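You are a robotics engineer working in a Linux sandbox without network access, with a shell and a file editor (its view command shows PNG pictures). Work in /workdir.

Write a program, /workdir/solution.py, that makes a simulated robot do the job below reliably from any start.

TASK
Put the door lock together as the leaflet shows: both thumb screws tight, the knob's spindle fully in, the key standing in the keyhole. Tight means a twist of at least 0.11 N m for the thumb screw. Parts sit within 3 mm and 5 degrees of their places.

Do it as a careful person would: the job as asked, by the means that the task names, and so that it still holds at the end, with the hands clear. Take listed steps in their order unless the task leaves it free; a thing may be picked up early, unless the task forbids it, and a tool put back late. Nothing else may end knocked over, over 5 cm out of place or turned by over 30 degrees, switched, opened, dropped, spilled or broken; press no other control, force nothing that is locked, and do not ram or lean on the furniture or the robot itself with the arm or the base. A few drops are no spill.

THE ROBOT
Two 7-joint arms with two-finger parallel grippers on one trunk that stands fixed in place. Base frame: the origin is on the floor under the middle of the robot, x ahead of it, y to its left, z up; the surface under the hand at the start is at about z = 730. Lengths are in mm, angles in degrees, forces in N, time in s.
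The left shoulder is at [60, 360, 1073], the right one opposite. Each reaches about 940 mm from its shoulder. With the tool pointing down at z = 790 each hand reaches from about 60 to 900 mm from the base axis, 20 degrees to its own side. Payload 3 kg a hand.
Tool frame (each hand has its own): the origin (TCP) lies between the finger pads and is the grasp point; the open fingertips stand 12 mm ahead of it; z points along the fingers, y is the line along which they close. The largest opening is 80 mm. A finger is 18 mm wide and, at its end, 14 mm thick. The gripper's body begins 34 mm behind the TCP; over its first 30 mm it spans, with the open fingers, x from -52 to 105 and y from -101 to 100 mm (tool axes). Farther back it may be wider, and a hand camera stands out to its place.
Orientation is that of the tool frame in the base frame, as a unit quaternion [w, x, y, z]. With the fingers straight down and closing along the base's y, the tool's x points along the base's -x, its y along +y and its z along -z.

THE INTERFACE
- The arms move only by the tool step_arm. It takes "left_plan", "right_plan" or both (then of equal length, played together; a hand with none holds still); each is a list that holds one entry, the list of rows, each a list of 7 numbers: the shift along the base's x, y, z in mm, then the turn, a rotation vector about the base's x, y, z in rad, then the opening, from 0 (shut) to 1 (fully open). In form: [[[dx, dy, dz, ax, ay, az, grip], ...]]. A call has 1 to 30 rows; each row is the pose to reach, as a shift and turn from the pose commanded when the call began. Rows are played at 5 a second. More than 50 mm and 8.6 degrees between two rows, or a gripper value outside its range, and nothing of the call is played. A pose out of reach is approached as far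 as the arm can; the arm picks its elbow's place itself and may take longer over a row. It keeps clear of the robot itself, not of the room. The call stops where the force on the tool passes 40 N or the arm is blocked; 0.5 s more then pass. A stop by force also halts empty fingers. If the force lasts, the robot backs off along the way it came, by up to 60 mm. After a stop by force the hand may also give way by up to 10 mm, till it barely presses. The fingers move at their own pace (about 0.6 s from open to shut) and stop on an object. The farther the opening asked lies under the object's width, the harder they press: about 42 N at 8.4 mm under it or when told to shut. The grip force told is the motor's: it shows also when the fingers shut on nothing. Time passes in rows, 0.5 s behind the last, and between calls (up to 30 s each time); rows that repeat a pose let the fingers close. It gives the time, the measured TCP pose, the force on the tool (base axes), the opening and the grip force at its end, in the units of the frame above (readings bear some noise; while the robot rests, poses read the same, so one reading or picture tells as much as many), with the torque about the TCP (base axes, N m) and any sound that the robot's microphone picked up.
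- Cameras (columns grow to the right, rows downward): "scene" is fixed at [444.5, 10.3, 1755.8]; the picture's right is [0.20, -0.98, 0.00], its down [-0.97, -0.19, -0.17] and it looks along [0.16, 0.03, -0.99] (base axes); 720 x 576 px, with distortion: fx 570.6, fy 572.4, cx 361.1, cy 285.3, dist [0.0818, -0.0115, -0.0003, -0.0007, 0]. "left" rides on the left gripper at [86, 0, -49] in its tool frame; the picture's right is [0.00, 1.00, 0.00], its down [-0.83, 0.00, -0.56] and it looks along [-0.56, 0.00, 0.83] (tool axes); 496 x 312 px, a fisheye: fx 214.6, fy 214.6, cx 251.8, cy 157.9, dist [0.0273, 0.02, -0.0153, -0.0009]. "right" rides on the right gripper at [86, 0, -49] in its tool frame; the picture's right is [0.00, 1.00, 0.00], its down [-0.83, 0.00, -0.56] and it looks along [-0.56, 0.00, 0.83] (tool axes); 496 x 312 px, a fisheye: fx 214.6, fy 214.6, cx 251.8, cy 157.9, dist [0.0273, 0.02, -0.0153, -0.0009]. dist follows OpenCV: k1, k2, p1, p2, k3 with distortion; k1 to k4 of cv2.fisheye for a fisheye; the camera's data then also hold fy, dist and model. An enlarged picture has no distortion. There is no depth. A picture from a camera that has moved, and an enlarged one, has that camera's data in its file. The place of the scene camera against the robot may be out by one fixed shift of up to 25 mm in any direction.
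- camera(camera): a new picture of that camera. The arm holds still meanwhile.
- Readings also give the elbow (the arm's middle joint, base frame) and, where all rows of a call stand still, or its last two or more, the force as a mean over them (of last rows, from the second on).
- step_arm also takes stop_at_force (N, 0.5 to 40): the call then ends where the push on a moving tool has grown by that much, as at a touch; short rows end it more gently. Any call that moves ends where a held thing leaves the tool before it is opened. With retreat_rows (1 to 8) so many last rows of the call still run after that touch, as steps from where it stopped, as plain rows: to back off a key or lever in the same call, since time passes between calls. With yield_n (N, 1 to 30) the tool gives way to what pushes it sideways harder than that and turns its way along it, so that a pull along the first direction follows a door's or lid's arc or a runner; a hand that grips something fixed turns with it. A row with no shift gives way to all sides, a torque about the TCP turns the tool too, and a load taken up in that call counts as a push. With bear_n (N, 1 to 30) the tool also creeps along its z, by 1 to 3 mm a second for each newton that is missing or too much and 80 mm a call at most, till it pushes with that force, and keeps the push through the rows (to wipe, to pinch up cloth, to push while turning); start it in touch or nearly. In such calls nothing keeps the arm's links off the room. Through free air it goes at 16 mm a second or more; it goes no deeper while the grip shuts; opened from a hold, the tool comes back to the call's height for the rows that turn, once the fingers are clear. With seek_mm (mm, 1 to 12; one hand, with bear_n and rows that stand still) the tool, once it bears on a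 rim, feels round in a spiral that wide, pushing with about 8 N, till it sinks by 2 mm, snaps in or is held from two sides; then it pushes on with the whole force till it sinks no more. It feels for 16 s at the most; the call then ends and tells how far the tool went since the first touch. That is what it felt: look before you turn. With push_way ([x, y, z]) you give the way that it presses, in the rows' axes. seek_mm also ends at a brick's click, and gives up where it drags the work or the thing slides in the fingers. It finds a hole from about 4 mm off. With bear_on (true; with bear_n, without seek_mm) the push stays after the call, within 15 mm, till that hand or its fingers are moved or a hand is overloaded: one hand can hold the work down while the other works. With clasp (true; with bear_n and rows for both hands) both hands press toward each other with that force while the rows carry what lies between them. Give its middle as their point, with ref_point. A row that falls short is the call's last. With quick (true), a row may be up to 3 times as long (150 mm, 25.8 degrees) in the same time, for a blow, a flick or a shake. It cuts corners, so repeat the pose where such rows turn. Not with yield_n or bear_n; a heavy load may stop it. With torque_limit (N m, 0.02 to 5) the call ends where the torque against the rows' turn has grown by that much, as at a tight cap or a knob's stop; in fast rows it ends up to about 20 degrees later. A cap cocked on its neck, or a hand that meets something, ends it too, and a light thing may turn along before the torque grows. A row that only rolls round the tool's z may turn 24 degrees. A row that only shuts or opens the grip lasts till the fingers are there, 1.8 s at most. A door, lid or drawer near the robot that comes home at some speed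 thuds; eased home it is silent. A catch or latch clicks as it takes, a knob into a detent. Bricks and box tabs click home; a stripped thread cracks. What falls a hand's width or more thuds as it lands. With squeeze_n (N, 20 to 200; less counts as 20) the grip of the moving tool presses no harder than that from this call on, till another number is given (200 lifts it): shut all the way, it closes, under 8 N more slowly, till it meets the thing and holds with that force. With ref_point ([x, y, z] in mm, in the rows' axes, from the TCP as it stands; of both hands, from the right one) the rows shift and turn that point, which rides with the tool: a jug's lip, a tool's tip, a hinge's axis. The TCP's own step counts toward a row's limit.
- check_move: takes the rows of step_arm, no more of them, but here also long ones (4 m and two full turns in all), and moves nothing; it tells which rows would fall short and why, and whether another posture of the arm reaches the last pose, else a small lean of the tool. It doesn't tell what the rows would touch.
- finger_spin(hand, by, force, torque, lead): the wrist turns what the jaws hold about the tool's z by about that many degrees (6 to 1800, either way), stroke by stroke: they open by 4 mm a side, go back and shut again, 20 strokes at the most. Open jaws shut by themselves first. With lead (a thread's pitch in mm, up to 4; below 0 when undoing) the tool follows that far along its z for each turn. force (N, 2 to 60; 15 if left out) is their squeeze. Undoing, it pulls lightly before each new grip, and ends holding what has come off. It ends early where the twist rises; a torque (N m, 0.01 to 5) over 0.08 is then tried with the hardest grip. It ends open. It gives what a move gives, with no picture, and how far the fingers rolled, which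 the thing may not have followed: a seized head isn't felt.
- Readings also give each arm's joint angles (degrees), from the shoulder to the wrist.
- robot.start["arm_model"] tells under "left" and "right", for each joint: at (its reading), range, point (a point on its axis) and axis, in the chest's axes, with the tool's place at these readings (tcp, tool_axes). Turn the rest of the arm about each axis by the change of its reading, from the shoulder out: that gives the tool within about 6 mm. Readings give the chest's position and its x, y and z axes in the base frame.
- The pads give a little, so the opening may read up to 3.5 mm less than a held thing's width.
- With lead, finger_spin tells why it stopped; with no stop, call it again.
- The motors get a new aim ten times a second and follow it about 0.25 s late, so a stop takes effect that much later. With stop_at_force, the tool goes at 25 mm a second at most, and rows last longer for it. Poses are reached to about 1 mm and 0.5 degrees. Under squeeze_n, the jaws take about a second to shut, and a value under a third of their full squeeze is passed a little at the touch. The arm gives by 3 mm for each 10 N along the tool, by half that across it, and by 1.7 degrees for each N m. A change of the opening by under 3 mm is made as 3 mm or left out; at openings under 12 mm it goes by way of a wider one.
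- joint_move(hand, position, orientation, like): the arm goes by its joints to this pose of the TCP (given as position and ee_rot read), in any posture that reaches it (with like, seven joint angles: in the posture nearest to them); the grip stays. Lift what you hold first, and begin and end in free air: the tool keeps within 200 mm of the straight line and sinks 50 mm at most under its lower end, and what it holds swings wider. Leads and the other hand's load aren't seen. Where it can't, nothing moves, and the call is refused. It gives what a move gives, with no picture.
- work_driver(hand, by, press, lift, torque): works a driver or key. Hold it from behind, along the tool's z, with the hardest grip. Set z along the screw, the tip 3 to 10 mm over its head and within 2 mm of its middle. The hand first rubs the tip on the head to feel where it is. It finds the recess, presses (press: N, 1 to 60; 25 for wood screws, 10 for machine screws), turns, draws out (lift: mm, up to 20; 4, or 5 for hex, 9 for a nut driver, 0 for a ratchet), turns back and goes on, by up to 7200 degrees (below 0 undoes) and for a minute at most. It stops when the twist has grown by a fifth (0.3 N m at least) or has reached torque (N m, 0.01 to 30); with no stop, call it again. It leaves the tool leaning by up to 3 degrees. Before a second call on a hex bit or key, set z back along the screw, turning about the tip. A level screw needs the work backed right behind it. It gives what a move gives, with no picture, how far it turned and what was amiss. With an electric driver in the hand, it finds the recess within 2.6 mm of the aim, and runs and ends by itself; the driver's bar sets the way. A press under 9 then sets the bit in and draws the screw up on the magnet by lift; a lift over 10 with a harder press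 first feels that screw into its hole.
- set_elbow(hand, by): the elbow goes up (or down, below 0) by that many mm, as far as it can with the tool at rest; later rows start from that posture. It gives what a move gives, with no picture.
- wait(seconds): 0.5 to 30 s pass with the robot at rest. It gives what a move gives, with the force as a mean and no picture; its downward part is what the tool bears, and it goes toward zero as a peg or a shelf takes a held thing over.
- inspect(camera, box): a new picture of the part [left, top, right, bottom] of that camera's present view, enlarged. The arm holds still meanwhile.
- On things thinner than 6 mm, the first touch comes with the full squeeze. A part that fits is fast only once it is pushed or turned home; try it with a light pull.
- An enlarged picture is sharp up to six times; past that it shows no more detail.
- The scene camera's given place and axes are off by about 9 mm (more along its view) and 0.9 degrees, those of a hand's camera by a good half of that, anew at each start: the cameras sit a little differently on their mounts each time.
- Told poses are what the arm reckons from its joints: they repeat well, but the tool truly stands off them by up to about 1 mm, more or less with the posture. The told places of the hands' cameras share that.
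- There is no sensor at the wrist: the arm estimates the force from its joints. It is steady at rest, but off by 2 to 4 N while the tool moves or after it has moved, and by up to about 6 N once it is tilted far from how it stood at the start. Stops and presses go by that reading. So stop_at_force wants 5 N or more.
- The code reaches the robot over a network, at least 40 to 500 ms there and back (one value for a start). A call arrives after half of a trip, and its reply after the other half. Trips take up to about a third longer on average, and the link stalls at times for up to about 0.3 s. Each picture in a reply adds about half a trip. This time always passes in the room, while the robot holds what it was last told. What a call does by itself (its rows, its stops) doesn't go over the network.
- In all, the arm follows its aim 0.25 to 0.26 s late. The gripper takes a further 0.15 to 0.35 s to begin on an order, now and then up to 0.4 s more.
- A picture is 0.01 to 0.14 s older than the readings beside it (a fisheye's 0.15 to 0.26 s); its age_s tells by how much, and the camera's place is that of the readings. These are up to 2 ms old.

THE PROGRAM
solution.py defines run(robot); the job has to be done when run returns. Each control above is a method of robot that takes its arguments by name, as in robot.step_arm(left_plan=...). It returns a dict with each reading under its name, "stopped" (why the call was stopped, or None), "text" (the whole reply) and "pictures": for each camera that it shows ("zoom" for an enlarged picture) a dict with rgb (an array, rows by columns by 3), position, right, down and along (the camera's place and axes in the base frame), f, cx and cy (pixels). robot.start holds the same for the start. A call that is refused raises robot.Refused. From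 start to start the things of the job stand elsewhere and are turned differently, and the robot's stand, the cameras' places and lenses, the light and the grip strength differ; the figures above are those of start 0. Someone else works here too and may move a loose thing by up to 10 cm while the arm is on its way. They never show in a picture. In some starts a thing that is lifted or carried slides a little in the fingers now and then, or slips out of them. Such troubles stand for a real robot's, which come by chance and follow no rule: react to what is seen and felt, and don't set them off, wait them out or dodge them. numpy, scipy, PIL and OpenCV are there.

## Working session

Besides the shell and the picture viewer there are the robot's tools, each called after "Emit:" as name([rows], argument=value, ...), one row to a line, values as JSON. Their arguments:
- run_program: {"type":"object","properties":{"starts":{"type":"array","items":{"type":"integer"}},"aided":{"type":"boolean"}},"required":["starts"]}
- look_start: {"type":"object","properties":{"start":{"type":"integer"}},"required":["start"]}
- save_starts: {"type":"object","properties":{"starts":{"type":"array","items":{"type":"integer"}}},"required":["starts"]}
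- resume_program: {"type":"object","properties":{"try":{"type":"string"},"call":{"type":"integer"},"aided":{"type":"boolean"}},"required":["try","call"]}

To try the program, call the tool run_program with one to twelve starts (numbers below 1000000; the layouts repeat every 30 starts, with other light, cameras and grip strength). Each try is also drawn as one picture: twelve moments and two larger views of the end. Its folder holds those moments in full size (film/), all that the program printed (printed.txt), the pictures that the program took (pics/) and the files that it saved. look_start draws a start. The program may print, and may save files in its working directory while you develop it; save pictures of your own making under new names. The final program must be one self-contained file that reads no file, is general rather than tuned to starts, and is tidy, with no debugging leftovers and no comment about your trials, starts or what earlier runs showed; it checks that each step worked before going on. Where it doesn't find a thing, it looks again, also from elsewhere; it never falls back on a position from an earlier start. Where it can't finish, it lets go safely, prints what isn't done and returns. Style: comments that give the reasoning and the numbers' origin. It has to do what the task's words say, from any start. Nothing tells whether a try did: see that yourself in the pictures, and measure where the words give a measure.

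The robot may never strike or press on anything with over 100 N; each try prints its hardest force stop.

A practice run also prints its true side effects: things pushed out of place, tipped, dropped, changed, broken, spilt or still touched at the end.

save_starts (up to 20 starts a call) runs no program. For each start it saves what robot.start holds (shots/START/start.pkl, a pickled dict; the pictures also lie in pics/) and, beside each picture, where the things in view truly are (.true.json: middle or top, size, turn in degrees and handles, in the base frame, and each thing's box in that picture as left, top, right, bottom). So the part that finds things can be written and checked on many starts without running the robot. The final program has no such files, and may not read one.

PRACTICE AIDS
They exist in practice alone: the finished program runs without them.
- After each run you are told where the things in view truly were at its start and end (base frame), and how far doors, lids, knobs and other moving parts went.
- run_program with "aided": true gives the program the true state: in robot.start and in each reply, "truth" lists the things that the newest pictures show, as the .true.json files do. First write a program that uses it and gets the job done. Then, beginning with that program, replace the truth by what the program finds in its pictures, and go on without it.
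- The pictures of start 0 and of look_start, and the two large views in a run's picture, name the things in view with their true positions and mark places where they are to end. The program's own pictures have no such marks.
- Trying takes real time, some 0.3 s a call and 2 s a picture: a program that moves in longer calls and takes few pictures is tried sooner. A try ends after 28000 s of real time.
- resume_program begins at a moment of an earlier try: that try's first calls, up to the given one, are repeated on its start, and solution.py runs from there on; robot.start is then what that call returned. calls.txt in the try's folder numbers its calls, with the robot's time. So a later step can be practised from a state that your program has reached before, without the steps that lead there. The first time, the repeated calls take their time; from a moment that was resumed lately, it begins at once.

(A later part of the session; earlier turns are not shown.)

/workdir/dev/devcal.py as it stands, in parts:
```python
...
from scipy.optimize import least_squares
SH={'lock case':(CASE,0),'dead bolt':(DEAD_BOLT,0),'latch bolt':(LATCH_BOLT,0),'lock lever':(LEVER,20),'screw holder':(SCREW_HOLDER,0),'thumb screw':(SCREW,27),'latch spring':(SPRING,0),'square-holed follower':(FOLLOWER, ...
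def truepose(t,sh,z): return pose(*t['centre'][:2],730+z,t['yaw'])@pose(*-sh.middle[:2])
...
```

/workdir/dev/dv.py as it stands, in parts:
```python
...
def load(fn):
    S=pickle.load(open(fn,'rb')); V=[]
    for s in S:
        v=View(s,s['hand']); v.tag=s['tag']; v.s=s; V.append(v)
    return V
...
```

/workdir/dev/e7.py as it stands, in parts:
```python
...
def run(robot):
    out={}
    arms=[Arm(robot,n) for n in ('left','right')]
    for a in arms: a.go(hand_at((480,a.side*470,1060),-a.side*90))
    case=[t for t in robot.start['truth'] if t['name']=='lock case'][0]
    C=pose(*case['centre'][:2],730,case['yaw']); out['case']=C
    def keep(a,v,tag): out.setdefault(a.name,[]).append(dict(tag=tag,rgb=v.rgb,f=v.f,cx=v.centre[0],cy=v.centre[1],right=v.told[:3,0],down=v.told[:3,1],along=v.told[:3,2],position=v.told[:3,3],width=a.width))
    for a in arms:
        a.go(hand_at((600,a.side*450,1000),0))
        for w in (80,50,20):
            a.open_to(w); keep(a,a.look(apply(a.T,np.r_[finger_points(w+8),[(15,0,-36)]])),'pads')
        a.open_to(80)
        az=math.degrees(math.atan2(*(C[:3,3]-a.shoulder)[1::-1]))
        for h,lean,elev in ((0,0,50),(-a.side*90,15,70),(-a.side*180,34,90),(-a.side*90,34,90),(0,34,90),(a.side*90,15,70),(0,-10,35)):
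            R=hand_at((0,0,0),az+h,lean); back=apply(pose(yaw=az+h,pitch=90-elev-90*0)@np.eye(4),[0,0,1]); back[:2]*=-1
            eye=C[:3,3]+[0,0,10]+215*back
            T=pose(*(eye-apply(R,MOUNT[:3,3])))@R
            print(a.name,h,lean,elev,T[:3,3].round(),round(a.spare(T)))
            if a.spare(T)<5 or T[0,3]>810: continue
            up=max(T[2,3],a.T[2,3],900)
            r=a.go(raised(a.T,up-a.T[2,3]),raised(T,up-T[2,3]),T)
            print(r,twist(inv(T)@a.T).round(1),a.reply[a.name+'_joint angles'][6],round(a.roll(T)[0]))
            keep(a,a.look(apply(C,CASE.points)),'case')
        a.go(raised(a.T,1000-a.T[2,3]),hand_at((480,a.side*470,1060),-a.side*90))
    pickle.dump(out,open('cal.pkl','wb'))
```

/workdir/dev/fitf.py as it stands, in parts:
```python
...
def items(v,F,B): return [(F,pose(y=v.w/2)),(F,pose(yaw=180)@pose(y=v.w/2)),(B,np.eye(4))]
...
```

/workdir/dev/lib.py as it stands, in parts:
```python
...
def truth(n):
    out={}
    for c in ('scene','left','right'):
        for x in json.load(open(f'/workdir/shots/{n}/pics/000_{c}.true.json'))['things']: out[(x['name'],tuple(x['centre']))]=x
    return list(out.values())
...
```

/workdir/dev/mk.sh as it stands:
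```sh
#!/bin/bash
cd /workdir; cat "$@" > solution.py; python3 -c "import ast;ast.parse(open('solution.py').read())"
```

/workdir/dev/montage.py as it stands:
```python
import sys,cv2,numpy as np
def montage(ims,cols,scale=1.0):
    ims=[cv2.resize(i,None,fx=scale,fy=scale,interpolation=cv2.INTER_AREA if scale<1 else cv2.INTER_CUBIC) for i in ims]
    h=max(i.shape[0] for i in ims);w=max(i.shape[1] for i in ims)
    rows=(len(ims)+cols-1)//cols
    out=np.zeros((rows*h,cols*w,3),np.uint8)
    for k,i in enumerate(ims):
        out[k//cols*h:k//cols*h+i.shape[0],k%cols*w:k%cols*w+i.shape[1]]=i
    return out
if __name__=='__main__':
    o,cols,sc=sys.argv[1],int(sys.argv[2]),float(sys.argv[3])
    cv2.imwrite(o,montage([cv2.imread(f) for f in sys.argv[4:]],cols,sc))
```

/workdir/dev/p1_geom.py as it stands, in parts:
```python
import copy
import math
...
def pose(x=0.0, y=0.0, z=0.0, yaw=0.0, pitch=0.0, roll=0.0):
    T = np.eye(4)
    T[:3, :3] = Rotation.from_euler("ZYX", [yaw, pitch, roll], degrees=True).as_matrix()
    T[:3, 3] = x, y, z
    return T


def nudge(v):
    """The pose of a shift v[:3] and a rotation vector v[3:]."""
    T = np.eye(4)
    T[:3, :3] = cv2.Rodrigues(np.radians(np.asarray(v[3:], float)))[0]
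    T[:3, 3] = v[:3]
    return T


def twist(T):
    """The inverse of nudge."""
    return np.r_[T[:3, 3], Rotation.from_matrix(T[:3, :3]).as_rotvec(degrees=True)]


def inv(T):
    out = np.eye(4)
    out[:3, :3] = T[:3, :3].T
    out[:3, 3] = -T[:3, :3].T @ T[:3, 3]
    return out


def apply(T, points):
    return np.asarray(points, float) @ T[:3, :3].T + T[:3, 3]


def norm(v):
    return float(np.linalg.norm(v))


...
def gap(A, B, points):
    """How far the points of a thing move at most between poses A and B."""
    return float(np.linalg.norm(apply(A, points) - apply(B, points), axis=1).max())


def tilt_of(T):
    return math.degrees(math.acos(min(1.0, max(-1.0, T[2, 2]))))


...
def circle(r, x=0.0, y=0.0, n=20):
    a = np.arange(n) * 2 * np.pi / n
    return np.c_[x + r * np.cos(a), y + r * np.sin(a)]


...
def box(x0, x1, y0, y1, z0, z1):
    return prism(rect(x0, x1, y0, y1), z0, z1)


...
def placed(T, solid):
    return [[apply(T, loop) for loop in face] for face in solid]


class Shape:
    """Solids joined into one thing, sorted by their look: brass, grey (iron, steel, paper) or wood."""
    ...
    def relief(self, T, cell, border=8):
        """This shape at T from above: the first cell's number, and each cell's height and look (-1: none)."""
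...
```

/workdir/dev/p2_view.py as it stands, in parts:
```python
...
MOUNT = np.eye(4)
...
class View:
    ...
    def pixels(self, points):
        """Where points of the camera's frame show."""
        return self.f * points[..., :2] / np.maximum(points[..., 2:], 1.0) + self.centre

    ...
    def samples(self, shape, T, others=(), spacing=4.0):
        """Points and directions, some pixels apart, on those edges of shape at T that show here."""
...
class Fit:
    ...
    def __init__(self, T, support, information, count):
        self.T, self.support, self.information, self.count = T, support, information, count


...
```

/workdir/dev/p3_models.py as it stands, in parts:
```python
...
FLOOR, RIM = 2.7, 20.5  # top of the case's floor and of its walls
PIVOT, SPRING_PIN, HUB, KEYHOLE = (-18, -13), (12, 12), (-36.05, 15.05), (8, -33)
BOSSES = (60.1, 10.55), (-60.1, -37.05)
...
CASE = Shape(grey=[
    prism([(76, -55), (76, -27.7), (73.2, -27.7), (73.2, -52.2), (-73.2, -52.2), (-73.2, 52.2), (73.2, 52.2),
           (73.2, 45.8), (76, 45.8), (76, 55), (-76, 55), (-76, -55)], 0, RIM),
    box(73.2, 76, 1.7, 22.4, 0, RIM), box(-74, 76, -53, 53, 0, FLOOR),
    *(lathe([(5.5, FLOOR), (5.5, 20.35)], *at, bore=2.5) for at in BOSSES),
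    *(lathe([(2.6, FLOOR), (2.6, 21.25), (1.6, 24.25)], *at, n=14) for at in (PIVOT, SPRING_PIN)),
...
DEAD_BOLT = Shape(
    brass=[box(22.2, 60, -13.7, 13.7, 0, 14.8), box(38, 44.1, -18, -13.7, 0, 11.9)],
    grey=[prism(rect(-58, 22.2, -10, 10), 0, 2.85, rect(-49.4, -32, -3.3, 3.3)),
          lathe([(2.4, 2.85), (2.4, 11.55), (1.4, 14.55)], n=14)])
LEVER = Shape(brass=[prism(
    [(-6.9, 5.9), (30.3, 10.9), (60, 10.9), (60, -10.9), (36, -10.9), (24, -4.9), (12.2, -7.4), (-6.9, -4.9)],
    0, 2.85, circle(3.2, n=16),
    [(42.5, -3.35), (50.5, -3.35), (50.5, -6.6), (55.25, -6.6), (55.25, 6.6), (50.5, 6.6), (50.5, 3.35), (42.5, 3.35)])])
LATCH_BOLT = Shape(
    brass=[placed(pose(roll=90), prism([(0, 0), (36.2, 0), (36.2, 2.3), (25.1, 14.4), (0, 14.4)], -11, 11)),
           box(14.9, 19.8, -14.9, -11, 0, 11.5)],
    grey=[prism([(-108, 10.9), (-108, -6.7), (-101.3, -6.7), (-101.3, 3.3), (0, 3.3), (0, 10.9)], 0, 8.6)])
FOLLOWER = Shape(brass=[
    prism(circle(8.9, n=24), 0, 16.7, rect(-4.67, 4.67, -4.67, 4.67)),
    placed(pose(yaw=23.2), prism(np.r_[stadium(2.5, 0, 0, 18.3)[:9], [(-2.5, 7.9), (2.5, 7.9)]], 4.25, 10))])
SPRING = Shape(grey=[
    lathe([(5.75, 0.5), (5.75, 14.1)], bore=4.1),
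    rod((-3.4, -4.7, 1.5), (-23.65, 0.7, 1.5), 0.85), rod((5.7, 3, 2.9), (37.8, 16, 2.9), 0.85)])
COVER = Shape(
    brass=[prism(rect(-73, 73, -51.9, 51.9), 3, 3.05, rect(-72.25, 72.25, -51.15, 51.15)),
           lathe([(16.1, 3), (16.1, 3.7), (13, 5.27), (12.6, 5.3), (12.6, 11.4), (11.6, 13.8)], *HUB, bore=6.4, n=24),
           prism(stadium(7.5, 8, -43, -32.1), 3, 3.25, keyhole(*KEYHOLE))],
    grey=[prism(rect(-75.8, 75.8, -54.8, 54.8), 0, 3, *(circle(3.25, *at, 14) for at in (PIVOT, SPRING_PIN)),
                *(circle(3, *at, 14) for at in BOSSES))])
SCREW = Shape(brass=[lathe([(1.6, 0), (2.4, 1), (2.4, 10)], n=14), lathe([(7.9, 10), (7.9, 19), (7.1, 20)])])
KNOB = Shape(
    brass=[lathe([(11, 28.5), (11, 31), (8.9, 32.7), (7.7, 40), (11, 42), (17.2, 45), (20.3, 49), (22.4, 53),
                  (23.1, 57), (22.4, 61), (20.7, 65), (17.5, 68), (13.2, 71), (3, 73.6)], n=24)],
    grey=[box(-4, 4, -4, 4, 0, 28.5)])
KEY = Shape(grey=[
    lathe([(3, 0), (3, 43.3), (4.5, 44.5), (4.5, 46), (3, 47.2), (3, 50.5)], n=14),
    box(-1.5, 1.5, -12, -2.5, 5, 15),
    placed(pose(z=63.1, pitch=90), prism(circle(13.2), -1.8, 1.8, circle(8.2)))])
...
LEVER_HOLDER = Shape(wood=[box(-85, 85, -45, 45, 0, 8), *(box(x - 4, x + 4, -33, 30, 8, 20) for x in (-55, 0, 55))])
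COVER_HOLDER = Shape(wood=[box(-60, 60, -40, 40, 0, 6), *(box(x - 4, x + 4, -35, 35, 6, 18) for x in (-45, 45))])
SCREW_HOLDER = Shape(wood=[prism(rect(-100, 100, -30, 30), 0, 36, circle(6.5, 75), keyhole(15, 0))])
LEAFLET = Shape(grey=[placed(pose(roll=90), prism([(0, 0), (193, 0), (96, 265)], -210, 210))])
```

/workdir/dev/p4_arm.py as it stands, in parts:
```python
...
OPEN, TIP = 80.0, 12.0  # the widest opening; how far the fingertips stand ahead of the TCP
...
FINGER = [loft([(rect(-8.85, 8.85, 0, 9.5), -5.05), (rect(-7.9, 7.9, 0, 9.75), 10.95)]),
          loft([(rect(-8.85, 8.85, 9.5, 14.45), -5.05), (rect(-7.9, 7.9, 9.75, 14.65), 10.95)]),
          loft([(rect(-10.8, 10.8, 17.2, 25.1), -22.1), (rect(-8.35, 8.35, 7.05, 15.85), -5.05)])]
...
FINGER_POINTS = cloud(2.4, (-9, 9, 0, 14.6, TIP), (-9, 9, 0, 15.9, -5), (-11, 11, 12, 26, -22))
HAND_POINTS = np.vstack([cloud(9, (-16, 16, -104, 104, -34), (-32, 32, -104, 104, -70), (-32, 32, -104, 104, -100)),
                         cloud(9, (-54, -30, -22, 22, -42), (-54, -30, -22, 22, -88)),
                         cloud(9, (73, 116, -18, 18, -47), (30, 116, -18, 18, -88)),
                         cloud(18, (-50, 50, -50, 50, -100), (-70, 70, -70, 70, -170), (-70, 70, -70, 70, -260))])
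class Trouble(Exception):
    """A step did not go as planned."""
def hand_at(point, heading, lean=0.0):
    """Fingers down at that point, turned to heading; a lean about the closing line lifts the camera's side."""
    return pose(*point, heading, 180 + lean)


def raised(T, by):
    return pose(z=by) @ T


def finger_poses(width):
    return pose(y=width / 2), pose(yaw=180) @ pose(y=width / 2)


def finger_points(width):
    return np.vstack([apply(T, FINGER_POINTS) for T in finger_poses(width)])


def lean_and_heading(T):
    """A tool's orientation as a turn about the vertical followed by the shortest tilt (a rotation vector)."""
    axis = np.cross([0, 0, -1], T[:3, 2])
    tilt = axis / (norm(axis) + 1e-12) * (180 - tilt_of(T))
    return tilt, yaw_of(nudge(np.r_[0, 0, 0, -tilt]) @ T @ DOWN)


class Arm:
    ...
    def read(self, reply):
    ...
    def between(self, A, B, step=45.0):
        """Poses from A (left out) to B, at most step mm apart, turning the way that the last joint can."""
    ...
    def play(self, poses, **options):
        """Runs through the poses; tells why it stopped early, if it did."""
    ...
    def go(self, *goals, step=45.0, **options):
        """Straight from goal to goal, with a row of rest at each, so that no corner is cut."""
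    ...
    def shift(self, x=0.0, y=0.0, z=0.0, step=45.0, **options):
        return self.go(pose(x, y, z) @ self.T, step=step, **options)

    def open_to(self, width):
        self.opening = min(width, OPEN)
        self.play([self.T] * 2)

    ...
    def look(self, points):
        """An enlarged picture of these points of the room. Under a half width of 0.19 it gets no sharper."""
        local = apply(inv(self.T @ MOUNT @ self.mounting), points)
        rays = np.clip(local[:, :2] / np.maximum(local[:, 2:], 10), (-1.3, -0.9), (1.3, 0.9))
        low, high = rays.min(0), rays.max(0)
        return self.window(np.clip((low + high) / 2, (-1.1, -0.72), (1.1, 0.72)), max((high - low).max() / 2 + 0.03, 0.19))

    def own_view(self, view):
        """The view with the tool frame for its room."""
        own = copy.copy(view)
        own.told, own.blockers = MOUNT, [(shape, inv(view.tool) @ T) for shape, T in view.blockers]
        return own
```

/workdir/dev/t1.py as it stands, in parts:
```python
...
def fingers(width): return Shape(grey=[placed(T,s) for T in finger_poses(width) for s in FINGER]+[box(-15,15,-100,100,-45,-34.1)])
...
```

```bash
cd /workdir
cat > dev/p5_plan.py <<'E'
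# ----------------------------------------------------------------------------
# Planning: where the hand has room, and how each part can be taken.
# ----------------------------------------------------------------------------


class Grasp:
    """A tool pose in the part's frame, the width that it closes on, and how much it is disliked."""

    def __init__(self, T, width, cost):
        self.T, self.width, self.cost = T, width, cost


def pinches(spots, headings, leans=(0, 15, 30, 42, -15, -27)):
    """Grasps at spots (x, y, height of the fingertips, width, cost) for headings (degrees, cost).
    Leaning gains reach; the plug limits it to about 42 degrees, the camera to 27 the other way."""
    grasps = []
    for (x, y, tips, width, cost), (heading, extra), lean in itertools.product(spots, headings, leans):
        pad = hand_at((0, 0, 0), heading, lean) @ pose(z=-5)
        height = tips + TIP * math.cos(math.radians(lean)) + 9 * abs(math.sin(math.radians(lean)))
        grasps.append(Grasp(hand_at((x + pad[0, 3], y + pad[1, 3], height), heading, lean), width,
                            cost + extra + (lean != 0) * 3 + abs(lean) / 10))
    return grasps


class Kind:
    """A sort of thing. keys are the points that have to meet their places when it goes in,
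    drops the heights over its seat at which it may be let go, turns the yaws that leave it the same."""

    def __init__(self, name, shape, grasps=(), keys=((0, 0, 0),), drops=(0,), turns=(0,)):
        self.name, self.shape, self.keys, self.drops, self.turns = name, shape, np.array(keys, float), drops, turns
        self.grasps = sorted(grasps, key=lambda grasp: grasp.cost)
        count = np.int32(np.linalg.norm(shape.edges[:, 1] - shape.edges[:, 0], axis=1) / 4) + 2
        skin = np.vstack([np.linspace(a, b, n) for (a, b), n in zip(shape.edges, count)])
        self.skin = skin[np.unique(np.rint(skin / 2), axis=0, return_index=True)[1]]


ALONG = (0, 0), (180, 1)  # closing across a long part, best with the camera over its tail
AROUND = [(heading, 0) for heading in range(0, 360, 15)]
KINDS = {kind.name: kind for kind in [
    Kind("case", CASE, pinches([(x, y, 7, 2.8, abs(x) / 20) for x in (0, 20, -20) for y in (-53.6, 53.6)],
                               [(0, 0), (180, 0)]), keys=CASE.points[::40]),
    # In the case only the bolts' noses can be reached; their heads serve for setting them elsewhere.
    Kind("dead bolt", DEAD_BOLT, pinches([(58.5, 0, 2, 27.4, 0), (60, 0, 2, 27.4, 1), (27, 0, 4.5, 27.4, 2),
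                                          (-15, 0, 1.2, 20, 9)], ALONG), keys=[(-46, 0, 0), (46, 0, 0)]),
    Kind("lever", LEVER, pinches([(47, 0, -1.5, 21.8, 0), (52, 0, -1.5, 21.8, 1), (47, 0, 0.9, 21.8, 6)], ALONG),
         keys=[(0, 0, 0), (46, 0, 0)], drops=(0.5, 2.5)),
    Kind("latch bolt", LATCH_BOLT, pinches([(34.5, 0, 1.5, 22, 0), (36, 0, 1.5, 22, 2), (4, 0, 2, 22, 2),
                                            (-40, 7.1, 1.5, 7.6, 5)], ALONG), keys=[(-67, 7, 0), (22, 0, 0)]),
    Kind("follower", FOLLOWER, pinches([(0, 0, 5, 17.8, 0), (0, 0, 9.8, 17.8, 1), (0, 0, 12.3, 17.8, 2)], AROUND),
         keys=[(0, -3, 0), (0, 3, 0)], drops=(0, 1.5)),
    Kind("spring", SPRING, pinches([(0, 0, 5, 11.5, 0), (0, 0, 7.5, 11.5, 1), (0, 0, 9.5, 11.5, 2)], AROUND),
         keys=[(-4, 0, 0), (4, 0, 0)], drops=(0.5, 2, 4)),
    # The rose is 39 mm from the cover's middle; closing along that line (at 67 degrees) bears the weight best.
    Kind("cover", COVER, pinches([(*HUB, 6.3, 25.2, 0)], [(67 + turn + off, abs(off) / 10) for turn in (0, 180)
                                                          for off in range(-45, 46, 15)]),
         keys=[(*at, 0) for at in (*BOSSES, PIVOT, SPRING_PIN)]),
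    Kind("thumb screw", SCREW, pinches([(0, 0, 11.5, 15.8, 0)], AROUND, [0]), turns=range(0, 360, 30)),
    Kind("knob", KNOB, [Grasp(hand_at((0, 0, 57), heading, lean) @ pose(z=-3.3), 46.2, (lean != 0) * 3 + abs(lean) / 10)
                        for heading, _ in AROUND for lean in (0, 15, 30, 42, -15, -25, -32, -40)],
         keys=[(-2, 0, 0), (2, 0, 0)], turns=range(0, 360, 90)),
    Kind("key", KEY, pinches([(0, 0, 53, 3.6, 0)], [(90, 0), (-90, 0)]), keys=[(0, 0, 0), (0, -8, 5)]),
    Kind("lever holder", LEVER_HOLDER), Kind("cover holder", COVER_HOLDER), Kind("screw holder", SCREW_HOLDER),
    Kind("leaflet", LEAFLET)]}


class Thing:
    def __init__(self, name, T):
        self.name, self.kind, self.shape, self.T = name, KINDS[name], KINDS[name].shape, T
        self.seat = None  # its pose in the case's frame, once it is in
        self.cell = 0.5 if self.shape.radius < 100 else 2.0
        self.mapped, self.first, self.maps = None, None, {}

    @property
    def middle(self):
        return apply(self.T, self.shape.middle)

    @property
    def points(self):
        return apply(self.T, self.kind.skin)

    def depth(self, points, margin):
        """How far the points would have to rise to pass over this thing grown sideways by margin."""
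        if self.mapped is not self.T and (self.mapped is None or gap(self.mapped, self.T, self.kind.skin) > 0.2):
            self.first, heights, _ = self.shape.relief(self.T, self.cell, border=22)
            self.mapped, self.maps = self.T, {0: heights}
        if margin not in self.maps:
            disc = cv2.getStructuringElement(cv2.MORPH_ELLIPSE, (2 * math.ceil(margin / self.cell) + 1,) * 2)
            self.maps[margin] = cv2.dilate(self.maps[0], disc)
        heights = self.maps[margin]
        i, j = (np.rint(points[:, :2] / self.cell).astype(int) - self.first).T
        over = (i >= 0) & (j >= 0) & (i < heights.shape[1]) & (j < heights.shape[0])
        return (heights[j[over], i[over]] - points[over, 2]).max(initial=-1e3)


class Move:
    """One arm takes a thing by a grasp, opened to opening, and lets go of it at goal (drop mm above it)."""

    def __init__(self, cost, arm, grasp, opening, goal=None, drop=0):
        self.cost, self.arm, self.grasp, self.opening, self.goal, self.drop = cost, arm, grasp, opening, goal, drop


class Bench:
    """The table and what is known to be on it."""

    def __init__(self, arms, table):
        self.arms, self.table, self.things = arms, table, []
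        self.outline = None  # of the table top

    def all(self, name):
        return [thing for thing in self.things if thing.name == name]

    def near(self, points, within, skip=()):
        low, high = points[:, :2].min(0), points[:, :2].max(0)
        return [thing for thing in self.things if thing not in skip and
                norm(thing.middle[:2] - np.clip(thing.middle[:2], low, high)) < thing.shape.radius + within]

    def depth(self, points, margin, skip=()):
        """How far the points would have to rise to clear the table and, by margin, all things but skip."""
        return max([self.table - points[:, 2].min()] +
                   [thing.depth(points, margin) for thing in self.near(points, margin, skip)])

    def inset(self, points):
        """How far the points lie inside the table's edge."""
        hull = cv2.convexHull(np.float32(points[:, :2]))[:, 0]
        return min(cv2.pointPolygonTest(self.outline, (float(x), float(y)), True) for x, y in hull)

    def room(self, T, width, thing, gaps):
        """(cost, opening) for a hand that comes straight down to T around thing, or None if there is no room.
        gaps are the spaces beside each pad to try; tight ones go with small margins and cost more."""
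        if tilt_of(T) < 130:
            return None
        body = apply(T, HAND_POINTS)
        for cost, side, margin in zip((0, 1.5, 4), gaps, (4, 2, 1)):
            if (self.depth(apply(T, finger_points(width + 2 * side)), margin, [thing]) < -0.75
                    and self.depth(body, 2 + 3 * margin, [thing]) < -1 - margin):
                return cost, width + 2 * side
        return None

    @staticmethod
    def strain(arm, T):
        """The cost of working near the end of the reach (infinite beyond it)."""
        spare = min(arm.spare(T), arm.spare(raised(T, 40)))
        return max(0.0, 15 - spare) / 2 if spare > 1 else math.inf

    def usable(self, thing):
        """The grasps whose fingers meet the thing, as it lies, at the meant faces only."""
        return [grasp for grasp in thing.kind.grasps if tilt_of(thing.T @ grasp.T) >= 130 and thing.depth(
            apply(thing.T @ grasp.T, np.r_[finger_points(grasp.width + 1.6), HAND_POINTS]), 0) < 0]

    def takes(self, thing, T, grasps, count=None):
        """Ways to take thing where it lies at T, the best first."""
        moves = []
        for grasp in grasps:
            strains = [self.strain(arm, T @ grasp.T) for arm in self.arms]
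            room = min(strains) < math.inf and self.room(T @ grasp.T, grasp.width, thing, (4.5, 3, 2))
            if room:
                moves += [Move(grasp.cost + room[0] + strain, arm, grasp, room[1])
                          for arm, strain in zip(self.arms, strains) if strain < math.inf]
                if count and len(moves) >= count:
                    break
        return sorted(moves, key=lambda move: move.cost)

    def release(self, arm, thing, grasp, goal, drops):
        """(cost, drop) of letting go of thing at goal, or None."""
        options = []
        for drop in drops:
            T = raised(goal, drop) @ grasp.T
            strain = self.strain(arm, T)
            room = strain < math.inf and self.room(T, grasp.width, thing, (1.5, 1.2, 1))
            if room:
                options.append((strain + room[0] + 0.6 * drop, drop))
        return min(options, default=None)

    def cheapest(self, thing, takes, goals, drops):
        """The best Move that ends at one of the goals, or None."""
        best = None
        for take in takes:
            for goal in goals:
                if best and take.cost >= best.cost:
                    return best
                release = self.release(take.arm, thing, take.grasp, goal, drops)
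                if release and (not best or take.cost + release[0] < best.cost):
                    best = Move(take.cost + release[0], take.arm, take.grasp, take.opening, goal, release[1])
        return best

    def free_places(self, thing, rest, around):
        """Poses of thing, lying as rest says, with 12 mm of bare table about it; those near around first."""
        lying = pose(*-apply(rest, thing.shape.middle)[:2]) @ rest
        low, high = self.outline.reshape(-1, 2).min(0), self.outline.reshape(-1, 2).max(0)
        spots = np.mgrid[low[0]:high[0]:30, low[1]:high[1]:30].reshape(2, -1).T
        for x, y in spots[np.argsort(np.linalg.norm(spots - around[:2], axis=1))]:
            centre = np.array([[x, y, self.table + 1]])
            if self.inset(centre) > 25 and self.depth(centre, 20, [thing]) < 0:
                for yaw in range(0, 360, 45):
                    T = pose(x, y, self.table, yaw) @ lying
                    points = apply(raised(T, 1), thing.kind.skin)
                    shadow = points * [1, 1, 0] + [0, 0, self.table + 1]
                    if (self.inset(points) > 15 and self.depth(shadow, 12, [thing]) < 0
                            and not self.covers(thing, T)):
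                        yield T

    def covers(self, thing, T):
        """Whether thing at T would lie over the middle of another."""
        hull = cv2.convexHull(np.float32(apply(T, thing.kind.skin)[:, :2]))
        return any(cv2.pointPolygonTest(hull, tuple(map(float, other.middle[:2])), False) > 0
                   for other in self.things if other is not thing)


E
sed -i 's/^import copy$/import copy\nimport itertools/' dev/p1_geom.py
cat > dev/p7_job.py <<'E'
# ----------------------------------------------------------------------------
# Handling.
# ----------------------------------------------------------------------------

SURE = 0.42  # a fit with less support than this is not trusted


class Hands:
    """Looks at things, takes them and puts them down."""

    def __init__(self, robot):
        self.robot = robot
        self.arms = [Arm(robot, "left"), Arm(robot, "right")]
        self.bench = Bench(self.arms, 730.0)
        self.case = None

    # Getting about

    def park(self, arm):
        """Out of the other arm's way and out of its pictures."""
        goal = hand_at((470, arm.side * 480, 1060), -arm.side * 60)
        if gap(arm.T, goal, FINGER_POINTS) > 10:
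            self.travel(arm, goal)

    def outline(self, arm):
        """Points of the hand and of its load, in the tool frame."""
        points = [HAND_POINTS, finger_points(arm.width)[::3], finger_points(max(arm.width, arm.opening))[::3]]
        return np.vstack(points + ([apply(arm.hold, arm.load.kind.skin)] if arm.load else []))

    def travel(self, arm, goal, opening=None):
        """Up, across and down to goal. A load stays low, so that it would not fall far."""
        points, skip = self.outline(arm), [arm.load]
        height = max(T[2, 3] + self.bench.depth(apply(T, points), 20, skip) + 15
                     for T in [arm.T, *arm.between(arm.T, goal, 15)])
        start, end = (raised(T, max(0, height - T[2, 3])) for T in (arm.T, goal))
        if opening:
            arm.opening = opening
        self.arrive(arm, goal, arm.go(start, end, goal, step=30 if arm.load else 45))

    def arrive(self, arm, goal, stopped):
        if stopped or gap(arm.T, goal, FINGER_POINTS) > 4:
            raise Trouble(f"the {arm.name} hand did not get where it was sent ({stopped})")

    # Looking

    def occluders(self, thing):
        return [(other.shape, other.T) for other in self.bench.near(thing.points, 90, [thing])]

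    def locate(self, thing, views, spread, tries=2):
        """Measures a thing anew; tells whether the views showed it."""
        fit = measure(thing.shape, thing.T, views, spread, self.occluders(thing), tries=tries)
        if fit.support > SURE:
            self.settle(thing, fit.T)
        return fit.support > SURE

    def settle(self, thing, T):
        thing.T = T
        if thing is self.case:
            for part in self.bench.things:
                if part.seat is not None:
                    part.T = T @ part.seat

    def check_hold(self, arm, views):
        """Measures how the load lies in the fingers. It can only slide and turn between the pads."""
        thing, own = arm.load, [arm.own_view(view) for view in views]
        fits = [measure(thing.shape, arm.hold, own, spread, frame=pose(z=6), tries=tries)
                for spread, tries in (((0.6, 0.4, 0.5, 0.6, 1.2, 1.2), 1), ((3, 0.7, 3, 1.5, 7, 4), 3))]
        fit = fits[fits[1].support > fits[0].support + 0.06]
        if fit.support < SURE:
            raise Trouble(f"the {thing.name} does not show in the fingers")
        arm.hold, thing.T = fit.T, arm.T @ fit.T

    # Taking and putting

    def use(self, arm):
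        for other in self.arms:
            if other is not arm:
                self.park(other)

    def trim(self, arm, goal, keys):
        """The pose next to goal that puts keys (tool frame) best. The arm moves in whole
        millimetres and half degrees, so the choice is among those steps from where it stands."""
        turn = np.rint(2 * twist(goal @ inv(arm.T))[3:]) / 2
        options = []
        for yaw in (0, -0.5, 0.5):
            T = pose(*arm.T[:3, 3]) @ nudge(np.r_[0, 0, 0, turn + [0, 0, yaw]]) @ pose(*-arm.T[:3, 3]) @ arm.T
            T = pose(*np.rint((apply(goal, keys) - apply(T, keys)).mean(0))) @ T
            options.append((np.square(apply(goal, keys) - apply(T, keys))[:, :2].sum() + 0.04 * abs(yaw), T))
        return min(options, key=lambda option: option[0])[1]

    def take(self, thing, move):
        """Looks at the thing from two heights on the way down, grips it and lifts it a little."""
        arm, grasp = move.arm, move.grasp
        self.use(arm)
        goal = thing.T @ grasp.T
        low = max(28, thing.points[:, 2].max() + 8 + TIP - goal[2, 3])
        self.travel(arm, raised(goal, low + 85), min(OPEN, move.opening + 20))
        views = [arm.look(np.r_[thing.points - 10, thing.points + 10])]
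        if not self.locate(thing, views, (3, 3, 0.7, 0.3, 0.3, 3), 3):
            raise Trouble(f"the {thing.name} is not where it was")
        self.travel(arm, raised(thing.T @ grasp.T, low))
        views.append(arm.look(thing.points))
        if not self.locate(thing, views, (1, 1, 1, 0.3, 0.3, 1.5)):
            raise Trouble(f"the {thing.name} is not where it was")
        goal = self.trim(arm, thing.T @ grasp.T, np.array([(0, -10, 8), (0, 10, 8)]))
        arm.opening = move.opening
        arm.play(arm.between(arm.T, raised(goal, low)) + [raised(goal, low)] * 3)
        stopped = arm.go(goal, step=5, stop_at_force=8)
        if stopped and arm.T[2, 3] > goal[2, 3] + 1.5:
            raise Trouble(f"the fingers met something on the way down to the {thing.name}")
        hold = inv(arm.T) @ thing.T
        arm.open_to(0)
        if not -4.5 < arm.width - grasp.width < 1.5 or arm.width < 0.2:
            raise Trouble(f"the fingers closed to {arm.width:.1f} mm, not on the {thing.name}")
        # Closing has centred it between the pads.
        arm.load, arm.hold = thing, pose(y=-apply(hold @ grasp.T, [0, 0, 6])[1]) @ hold
        self.arrive(arm, raised(arm.T, 14), arm.shift(z=14, step=4))

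    def hover(self, arm, goal):
        """How far over goal the load clears all that is under it."""
        return max(0, self.bench.depth(apply(goal, arm.load.kind.skin), 4, [arm.load]))

    def let_go(self, arm, width, side=1.5):
        arm.load = None
        arm.open_to(width + 2 * side)
        self.arrive(arm, raised(arm.T, 30), arm.shift(z=30, step=8))

    def set_down(self, move):
        """Puts the load on the table at the move's goal."""
        arm, thing = move.arm, move.arm.load
        self.travel(arm, raised(move.goal, 30) @ inv(arm.hold))
        self.check_hold(arm, [arm.look(thing.points)])
        goal = raised(move.goal, move.drop) @ inv(arm.hold)
        arm.go(raised(goal, 14))
        arm.go(raised(goal, -1), step=3, stop_at_force=7)
        thing.T = move.goal
        self.let_go(arm, move.grasp.width, 3)

    def insert(self, move, seat):
        """Lowers the load into its seat (a pose in the case's frame), still holding it."""
        arm, thing, case = move.arm, move.arm.load, self.case

        def tool(height):
            return raised(case.T @ seat, height) @ inv(arm.hold)

        clear = self.hover(arm, case.T @ seat)
        self.travel(arm, tool(clear + 45))
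        view = arm.look(case.points)
        self.check_hold(arm, [arm.look(thing.points)])
        self.locate(case, [view], (2, 2, 1, 0.15, 0.15, 1))
        self.arrive(arm, tool(clear + 4), arm.go(tool(clear + 4), step=15))
        view = arm.look(case.points)
        self.check_hold(arm, [arm.look(thing.points)])
        self.locate(case, [view], (0.4, 0.4, 0.4, 0.1, 0.1, 0.3))
        goal = self.trim(arm, tool(move.drop), apply(arm.hold, thing.kind.keys))
        arm.go(raised(goal, round(arm.T[2, 3] - goal[2, 3])))
        stopped = arm.go(goal, step=2, stop_at_force=6)
        view = arm.look(case.points)
        self.check_hold(arm, [arm.look(thing.points)])
        self.locate(case, [view], (0.6, 0.6, 0.4, 0.1, 0.1, 0.5))
        return stopped, twist(inv(case.T @ seat) @ thing.T)


E
cat > dev/hooks.py <<'E'
# ---- dev only ----
import pickle, os, time
np.set_printoptions(precision=2, suppress=True, linewidth=200)
LOG = open('log.txt', 'w'); COUNT = [0]; CLOCK = [0]
def log(*a):
    print(f'[{CLOCK[0]:.0f}s c{CALLS[0]}]', *a, file=LOG, flush=True)
CALLS = [0]
class Spy:
    def __init__(s, robot): s._r = robot; s.start = robot.start; s.Refused = robot.Refused
    def __getattr__(s, name):
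        f = getattr(s._r, name)
        def g(**kw):
            r = f(**kw); CALLS[0] += 1; CLOCK[0] = r.get('t', CLOCK[0])
            if r.get('truth'): s.truth = r['truth']
            if r.get('stopped') or name in ('finger_spin',) or 'bear_n' in kw: log('  !', name, {k: v for k, v in kw.items() if 'plan' not in k}, r['text'].split('\nt:')[0][:400].replace('\n', ' | '))
            elif 'heard' in r['text'] or 'sound' in r['text']: log('  sound', [l for l in r['text'].split('\n') if 'heard' in l or 'sound' in l])
            return r
        return g
def name_of(shape): return next((k.name for k in KINDS.values() if k.shape is shape), 'other')
_measure = measure
def measure(shape, T, views, spread, others=(), frame=None, tries=2):
    fit = _measure(shape, T, views, spread, others, frame, tries)
    fr = pose(*apply(T, shape.middle)) if frame is None else frame
    COUNT[0] += 1
    sd = np.sqrt(np.diag(np.linalg.inv(fit.information + np.diag(1 / np.square(spread)))))
    log(f'  fit {COUNT[0]} {name_of(shape)} {"hand" if views[0].told is MOUNT else ""} n{fit.count} s{fit.support:.2f} d', twist(inv(fr) @ fit.T @ inv(T) @ fr), 'sd', sd)
    v = views[-1]; im = cv2.resize(v.rgb[:, :, ::-1], None, fx=1.5, fy=1.5, interpolation=cv2.INTER_CUBIC)
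    p, d = v.samples(shape, fit.T, others, 5)
    for q in v.pixels(apply(inv(v.camera) @ fit.T, p)): cv2.circle(im, tuple(np.int32(((q + .5) * 1.5 - .5) * 16)), 10, (255, 0, 255), -1, cv2.LINE_AA, 4)
    cv2.putText(im, f'{COUNT[0]} {name_of(shape)} {fit.support:.2f}', (5, 20), 0, 0.7, (255, 0, 0), 2)
    os.makedirs('fits', exist_ok=True); cv2.imwrite(f'fits/{COUNT[0]:03d}.jpg', im)
    return fit
def true_things(truth, table=730):
    names = {'lock case': 'case', 'lock lever': 'lever', 'square-holed follower': 'follower', 'latch spring': 'spring', 'lock cover': 'cover', 'door knob': 'knob', 'iron key': 'key'}
    out = []
    for t in truth:
        n = names.get(t['name'], t['name'])
        if n not in KINDS: continue
        sh = KINDS[n].shape; z = t['foot_top_z'][0]
        out.append(Thing(n, pose(*t['centre'][:2], z, t['yaw']) @ pose(*-sh.middle[:2])))
    return out
E
cat > dev/e8.py <<'E'
def fingers_shape(width): return Shape(grey=[placed(T,s) for T in finger_poses(width) for s in FINGER]+[box(-15,15,-100,100,-45,-34.1)])
def run(robot):
    robot=Spy(robot); H=Hands(robot); B=H.bench
    B.things=true_things(pickle.load(open('/workdir/dev/truth0.pkl','rb'))); H.case=B.all('case')[0]
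    B.outline=cv2.convexHull(np.float32([[520,-600],[520,600],[1100,600],[1100,-600]]))
    H.arms[0].mounting=nudge([3.99,-4.61,-2.84,-.2,.08,-.17]); H.arms[1].mounting=nudge([1.58,-2.61,1.8,.25,-.24,.03])
    B.arms=H.arms[:1]
    levers=B.all('lever')[::-1]
    steps=[(B.all('dead bolt')[0],pose(27.7,-13,FLOOR))]+[(l,pose(-18,-13,FLOOR+2.85*(k+1))) for k,l in enumerate(levers[:2])]+[(B.all('latch bolt')[0],pose(52.3,34.1,FLOOR)),(B.all('follower')[0],pose(*HUB,FLOOR)),(B.all('spring')[0],pose(*SPRING_PIN,FLOOR))]
    for thing,seat in steps:
        t=time.time()
        move=B.cheapest(thing,B.takes(thing,thing.T,B.usable(thing)),[H.case.T@seat],thing.kind.drops)
        if not move: log('no move',thing.name); continue
        log('==',thing.name,move.arm.name,'cost',move.cost,'grasp',move.grasp.T[:3,3],lean_and_heading(move.grasp.T),move.opening,move.drop,round(time.time()-t,1))
        try:
            H.take(thing,move); log('width',move.arm.width)
            log('insert',H.insert(move,seat),move.arm.force)
            H.let_go(move.arm,move.grasp.width)
            thing.T=H.case.T@seat; thing.seat=seat
            v=move.arm.look(H.case.points); H.locate(H.case,[v],(.6,.6,.5,.1,.1,.5))
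            H.locate(thing,[move.arm.look(thing.points)],(1,1,1,1,1,2)); thing.seat=inv(H.case.T)@thing.T
            log('seated',twist(inv(seat)@thing.seat))
        except Trouble as e:
            log('TROUBLE',e); return
E
python3 - <<'E'
exec(open('/workdir/dev/lib.py').read())
pickle.dump(truth(0),open('/workdir/dev/truth0.pkl','wb'))
E
cat > dev/all.sh <<'E'
#!/bin/bash
cd /workdir; dev/mk.sh $(ls dev/p[1-9]_*.py) "$@"
E
chmod +x dev/all.sh; dev/all.sh dev/hooks.py dev/e8.py
```

```text
(no output)
```

Emit:
run_program(starts=[0])

```text
start 0: the program crashed; ended at 19 s after 12 calls; force stops 0; side effects: rim bolt is still touched; picture: runs/015_start0/film.png
truly, at the start (base frame, mm): lock case middle [726.0, 135.0, 742.0], turned -68.0 degrees; dead bolt middle [623.0, 333.0, 737.0], turned -72.0 degrees; latch bolt middle [714.0, 416.0, 737.0], turned 72.0 degrees; square-holed follower middle [616.0, 204.0, 739.0], turned 152.0 degrees; latch spring middle [756.0, -12.0, 737.0], turned 150.0 degrees; lock lever middle [829.0, 402.0, 751.0], turned -4.0 degrees; lock lever middle [825.0, 347.0, 751.0], turned -4.0 degrees; lock lever middle [822.0, 293.0, 751.0], turned -4.0 degrees; lock cover middle [792.0, -136.0, 755.0], turned 177.0 degrees; door knob middle [570.0, -193.0, 767.0], turned -126.0 degrees; iron key middle [649.0, -187.0, 774.0], turned -90.0 degrees; thumb screw middle [648.0, -97.0, 767.0], turned -90.0 degrees; thumb screw middle [648.0, -142.0, 767.0], turned -90.0 degrees; screw holder middle [649.0, -172.0, 748.0], turned -90.0 degrees; cover holder middle [775.0, -149.0, 739.0], turned -78.0 degrees; lever holder middle [829.0, 347.0, 740.0], turned -94.0 degrees
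truly, at the end (base frame, mm): lock case middle [726.0, 135.0, 742.0], turned -68.0 degrees; dead bolt middle [722.0, 103.0, 807.0], turned -68.0 degrees; latch bolt middle [714.0, 416.0, 737.0], turned 72.0 degrees; square-holed follower middle [616.0, 204.0, 739.0], turned 152.0 degrees; latch spring middle [756.0, -12.0, 737.0], turned 150.0 degrees; lock lever middle [829.0, 402.0, 751.0], turned -4.0 degrees; lock lever middle [825.0, 347.0, 751.0], turned -4.0 degrees; lock lever middle [822.0, 293.0, 751.0], turned -4.0 degrees; lock cover middle [792.0, -136.0, 755.0], turned 177.0 degrees; door knob middle [570.0, -193.0, 767.0], turned -126.0 degrees; iron key middle [649.0, -187.0, 774.0], turned -90.0 degrees; thumb screw middle [648.0, -97.0, 767.0], turned -90.0 degrees; thumb screw middle [648.0, -142.0, 767.0], turned -90.0 degrees; cover holder middle [775.0, -149.0, 739.0], turned -78.0 degrees; lock leaflet middle [999.0, 63.0, 863.0], turned -88.0 degrees; screw holder middle [649.0, -172.0, 748.0], turned -90.0 degrees
Traceback (most recent call last):
  File "solution.py", line 1203, in run
    log('insert',H.insert(move,seat),move.arm.force)
                 ~~~~~~~~^^^^^^^^^^^
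  File "solution.py", line 1131, in insert
    self.check_hold(arm, [arm.look(thing.points)])
    ~~~~~~~~~~~~~~~^^^^^^^^^^^^^^^^^^^^^^^^^^^^^^^
  File "solution.py", line 1050, in check_hold
    fit = fits[fits[1].support > fits[0].support + 0.06]
          ~~~~^^^^^^^^^^^^^^^^^^^^^^^^^^^^^^^^^^^^^^^^^^
TypeError: list indices must be integers or slices, not numpy.bool
```

```bash
cd /workdir && cat runs/015_start0/log.txt
```

```text
[0s c0] == dead bolt left cost 2.5 grasp [60.  0. 14.] (array([ 0., -0.,  0.]), 0.0) 36.4 0 0.2
[6s c3]   fit 1 dead bolt  n375 s0.86 d [ 0.72 -0.03 -0.25 -0.01  0.01 -0.16] sd [0.09 0.16 0.4  0.28 0.29 0.14]
[8s c5]   fit 2 dead bolt  n769 s0.70 d [-0.06 -0.06 -0.09 -0.03  0.01 -0.05] sd [0.09 0.13 0.26 0.25 0.28 0.14]
[15s c9] width 27.7
[18s c12]   fit 3 dead bolt hand n385 s0.81 d [ 0.05  0.11 -0.06 -0.05  0.15 -0.5 ] sd [0.27 0.19 0.24 0.52 0.41 0.16]
[18s c12]   fit 4 dead bolt hand n394 s0.83 d [ 0.02  0.19 -0.05 -0.33  0.52 -0.59] sd [0.25 0.2  0.26 0.8  0.43 0.18]
```

```bash
cd /workdir && sed -i 's/self.T, self.support, self.information, self.count = T, support, information, count/self.T, self.support, self.information, self.count = T, float(support), information, count/' dev/p2_view.py && dev/all.sh dev/hooks.py dev/e8.py
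```

```text
(no output)
```

Emit:
run_program(starts=[0], aided=true)

```text
start 0: the program ran to its end; ended at 184 s after 133 calls; force stops 0; side effects: none; picture: runs/016_start0/film.png
truly, at the start (base frame, mm): lock case middle [726.0, 135.0, 742.0], turned -68.0 degrees; dead bolt middle [623.0, 333.0, 737.0], turned -72.0 degrees; latch bolt middle [714.0, 416.0, 737.0], turned 72.0 degrees; square-holed follower middle [616.0, 204.0, 739.0], turned 152.0 degrees; latch spring middle [756.0, -12.0, 737.0], turned 150.0 degrees; lock lever middle [829.0, 402.0, 751.0], turned -4.0 degrees; lock lever middle [825.0, 347.0, 751.0], turned -4.0 degrees; lock lever middle [822.0, 293.0, 751.0], turned -4.0 degrees; lock cover middle [792.0, -136.0, 755.0], turned 177.0 degrees; door knob middle [570.0, -193.0, 767.0], turned -126.0 degrees; iron key middle [649.0, -187.0, 774.0], turned -90.0 degrees; thumb screw middle [648.0, -97.0, 767.0], turned -90.0 degrees; thumb screw middle [648.0, -142.0, 767.0], turned -90.0 degrees; screw holder middle [649.0, -172.0, 748.0], turned -90.0 degrees; cover holder middle [775.0, -149.0, 739.0], turned -78.0 degrees; lever holder middle [829.0, 347.0, 740.0], turned -94.0 degrees
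truly, at the end (base frame, mm): lock case middle [725.0, 135.0, 742.0], turned -68.0 degrees; dead bolt middle [722.0, 103.0, 740.0], turned -68.0 degrees; latch bolt middle [761.0, 132.0, 740.0], turned -68.0 degrees; square-holed follower middle [730.0, 177.0, 742.0], turned -67.0 degrees; latch spring middle [754.0, 140.0, 740.0], turned -30.0 degrees; lock lever middle [829.0, 402.0, 751.0], turned -4.0 degrees; lock lever middle [717.0, 123.0, 740.0], turned -68.0 degrees; lock lever middle [716.0, 122.0, 737.0], turned -69.0 degrees; lock cover middle [792.0, -136.0, 755.0], turned 177.0 degrees; door knob middle [570.0, -193.0, 767.0], turned -126.0 degrees; iron key middle [649.0, -187.0, 774.0], turned -90.0 degrees; thumb screw middle [648.0, -97.0, 767.0], turned -90.0 degrees; thumb screw middle [648.0, -142.0, 767.0], turned -90.0 degrees; lever holder middle [829.0, 347.0, 740.0], turned -94.0 degrees; lock leaflet middle [999.0, 63.0, 863.0], turned -88.0 degrees; cover holder middle [775.0, -149.0, 739.0], turned -78.0 degrees
```

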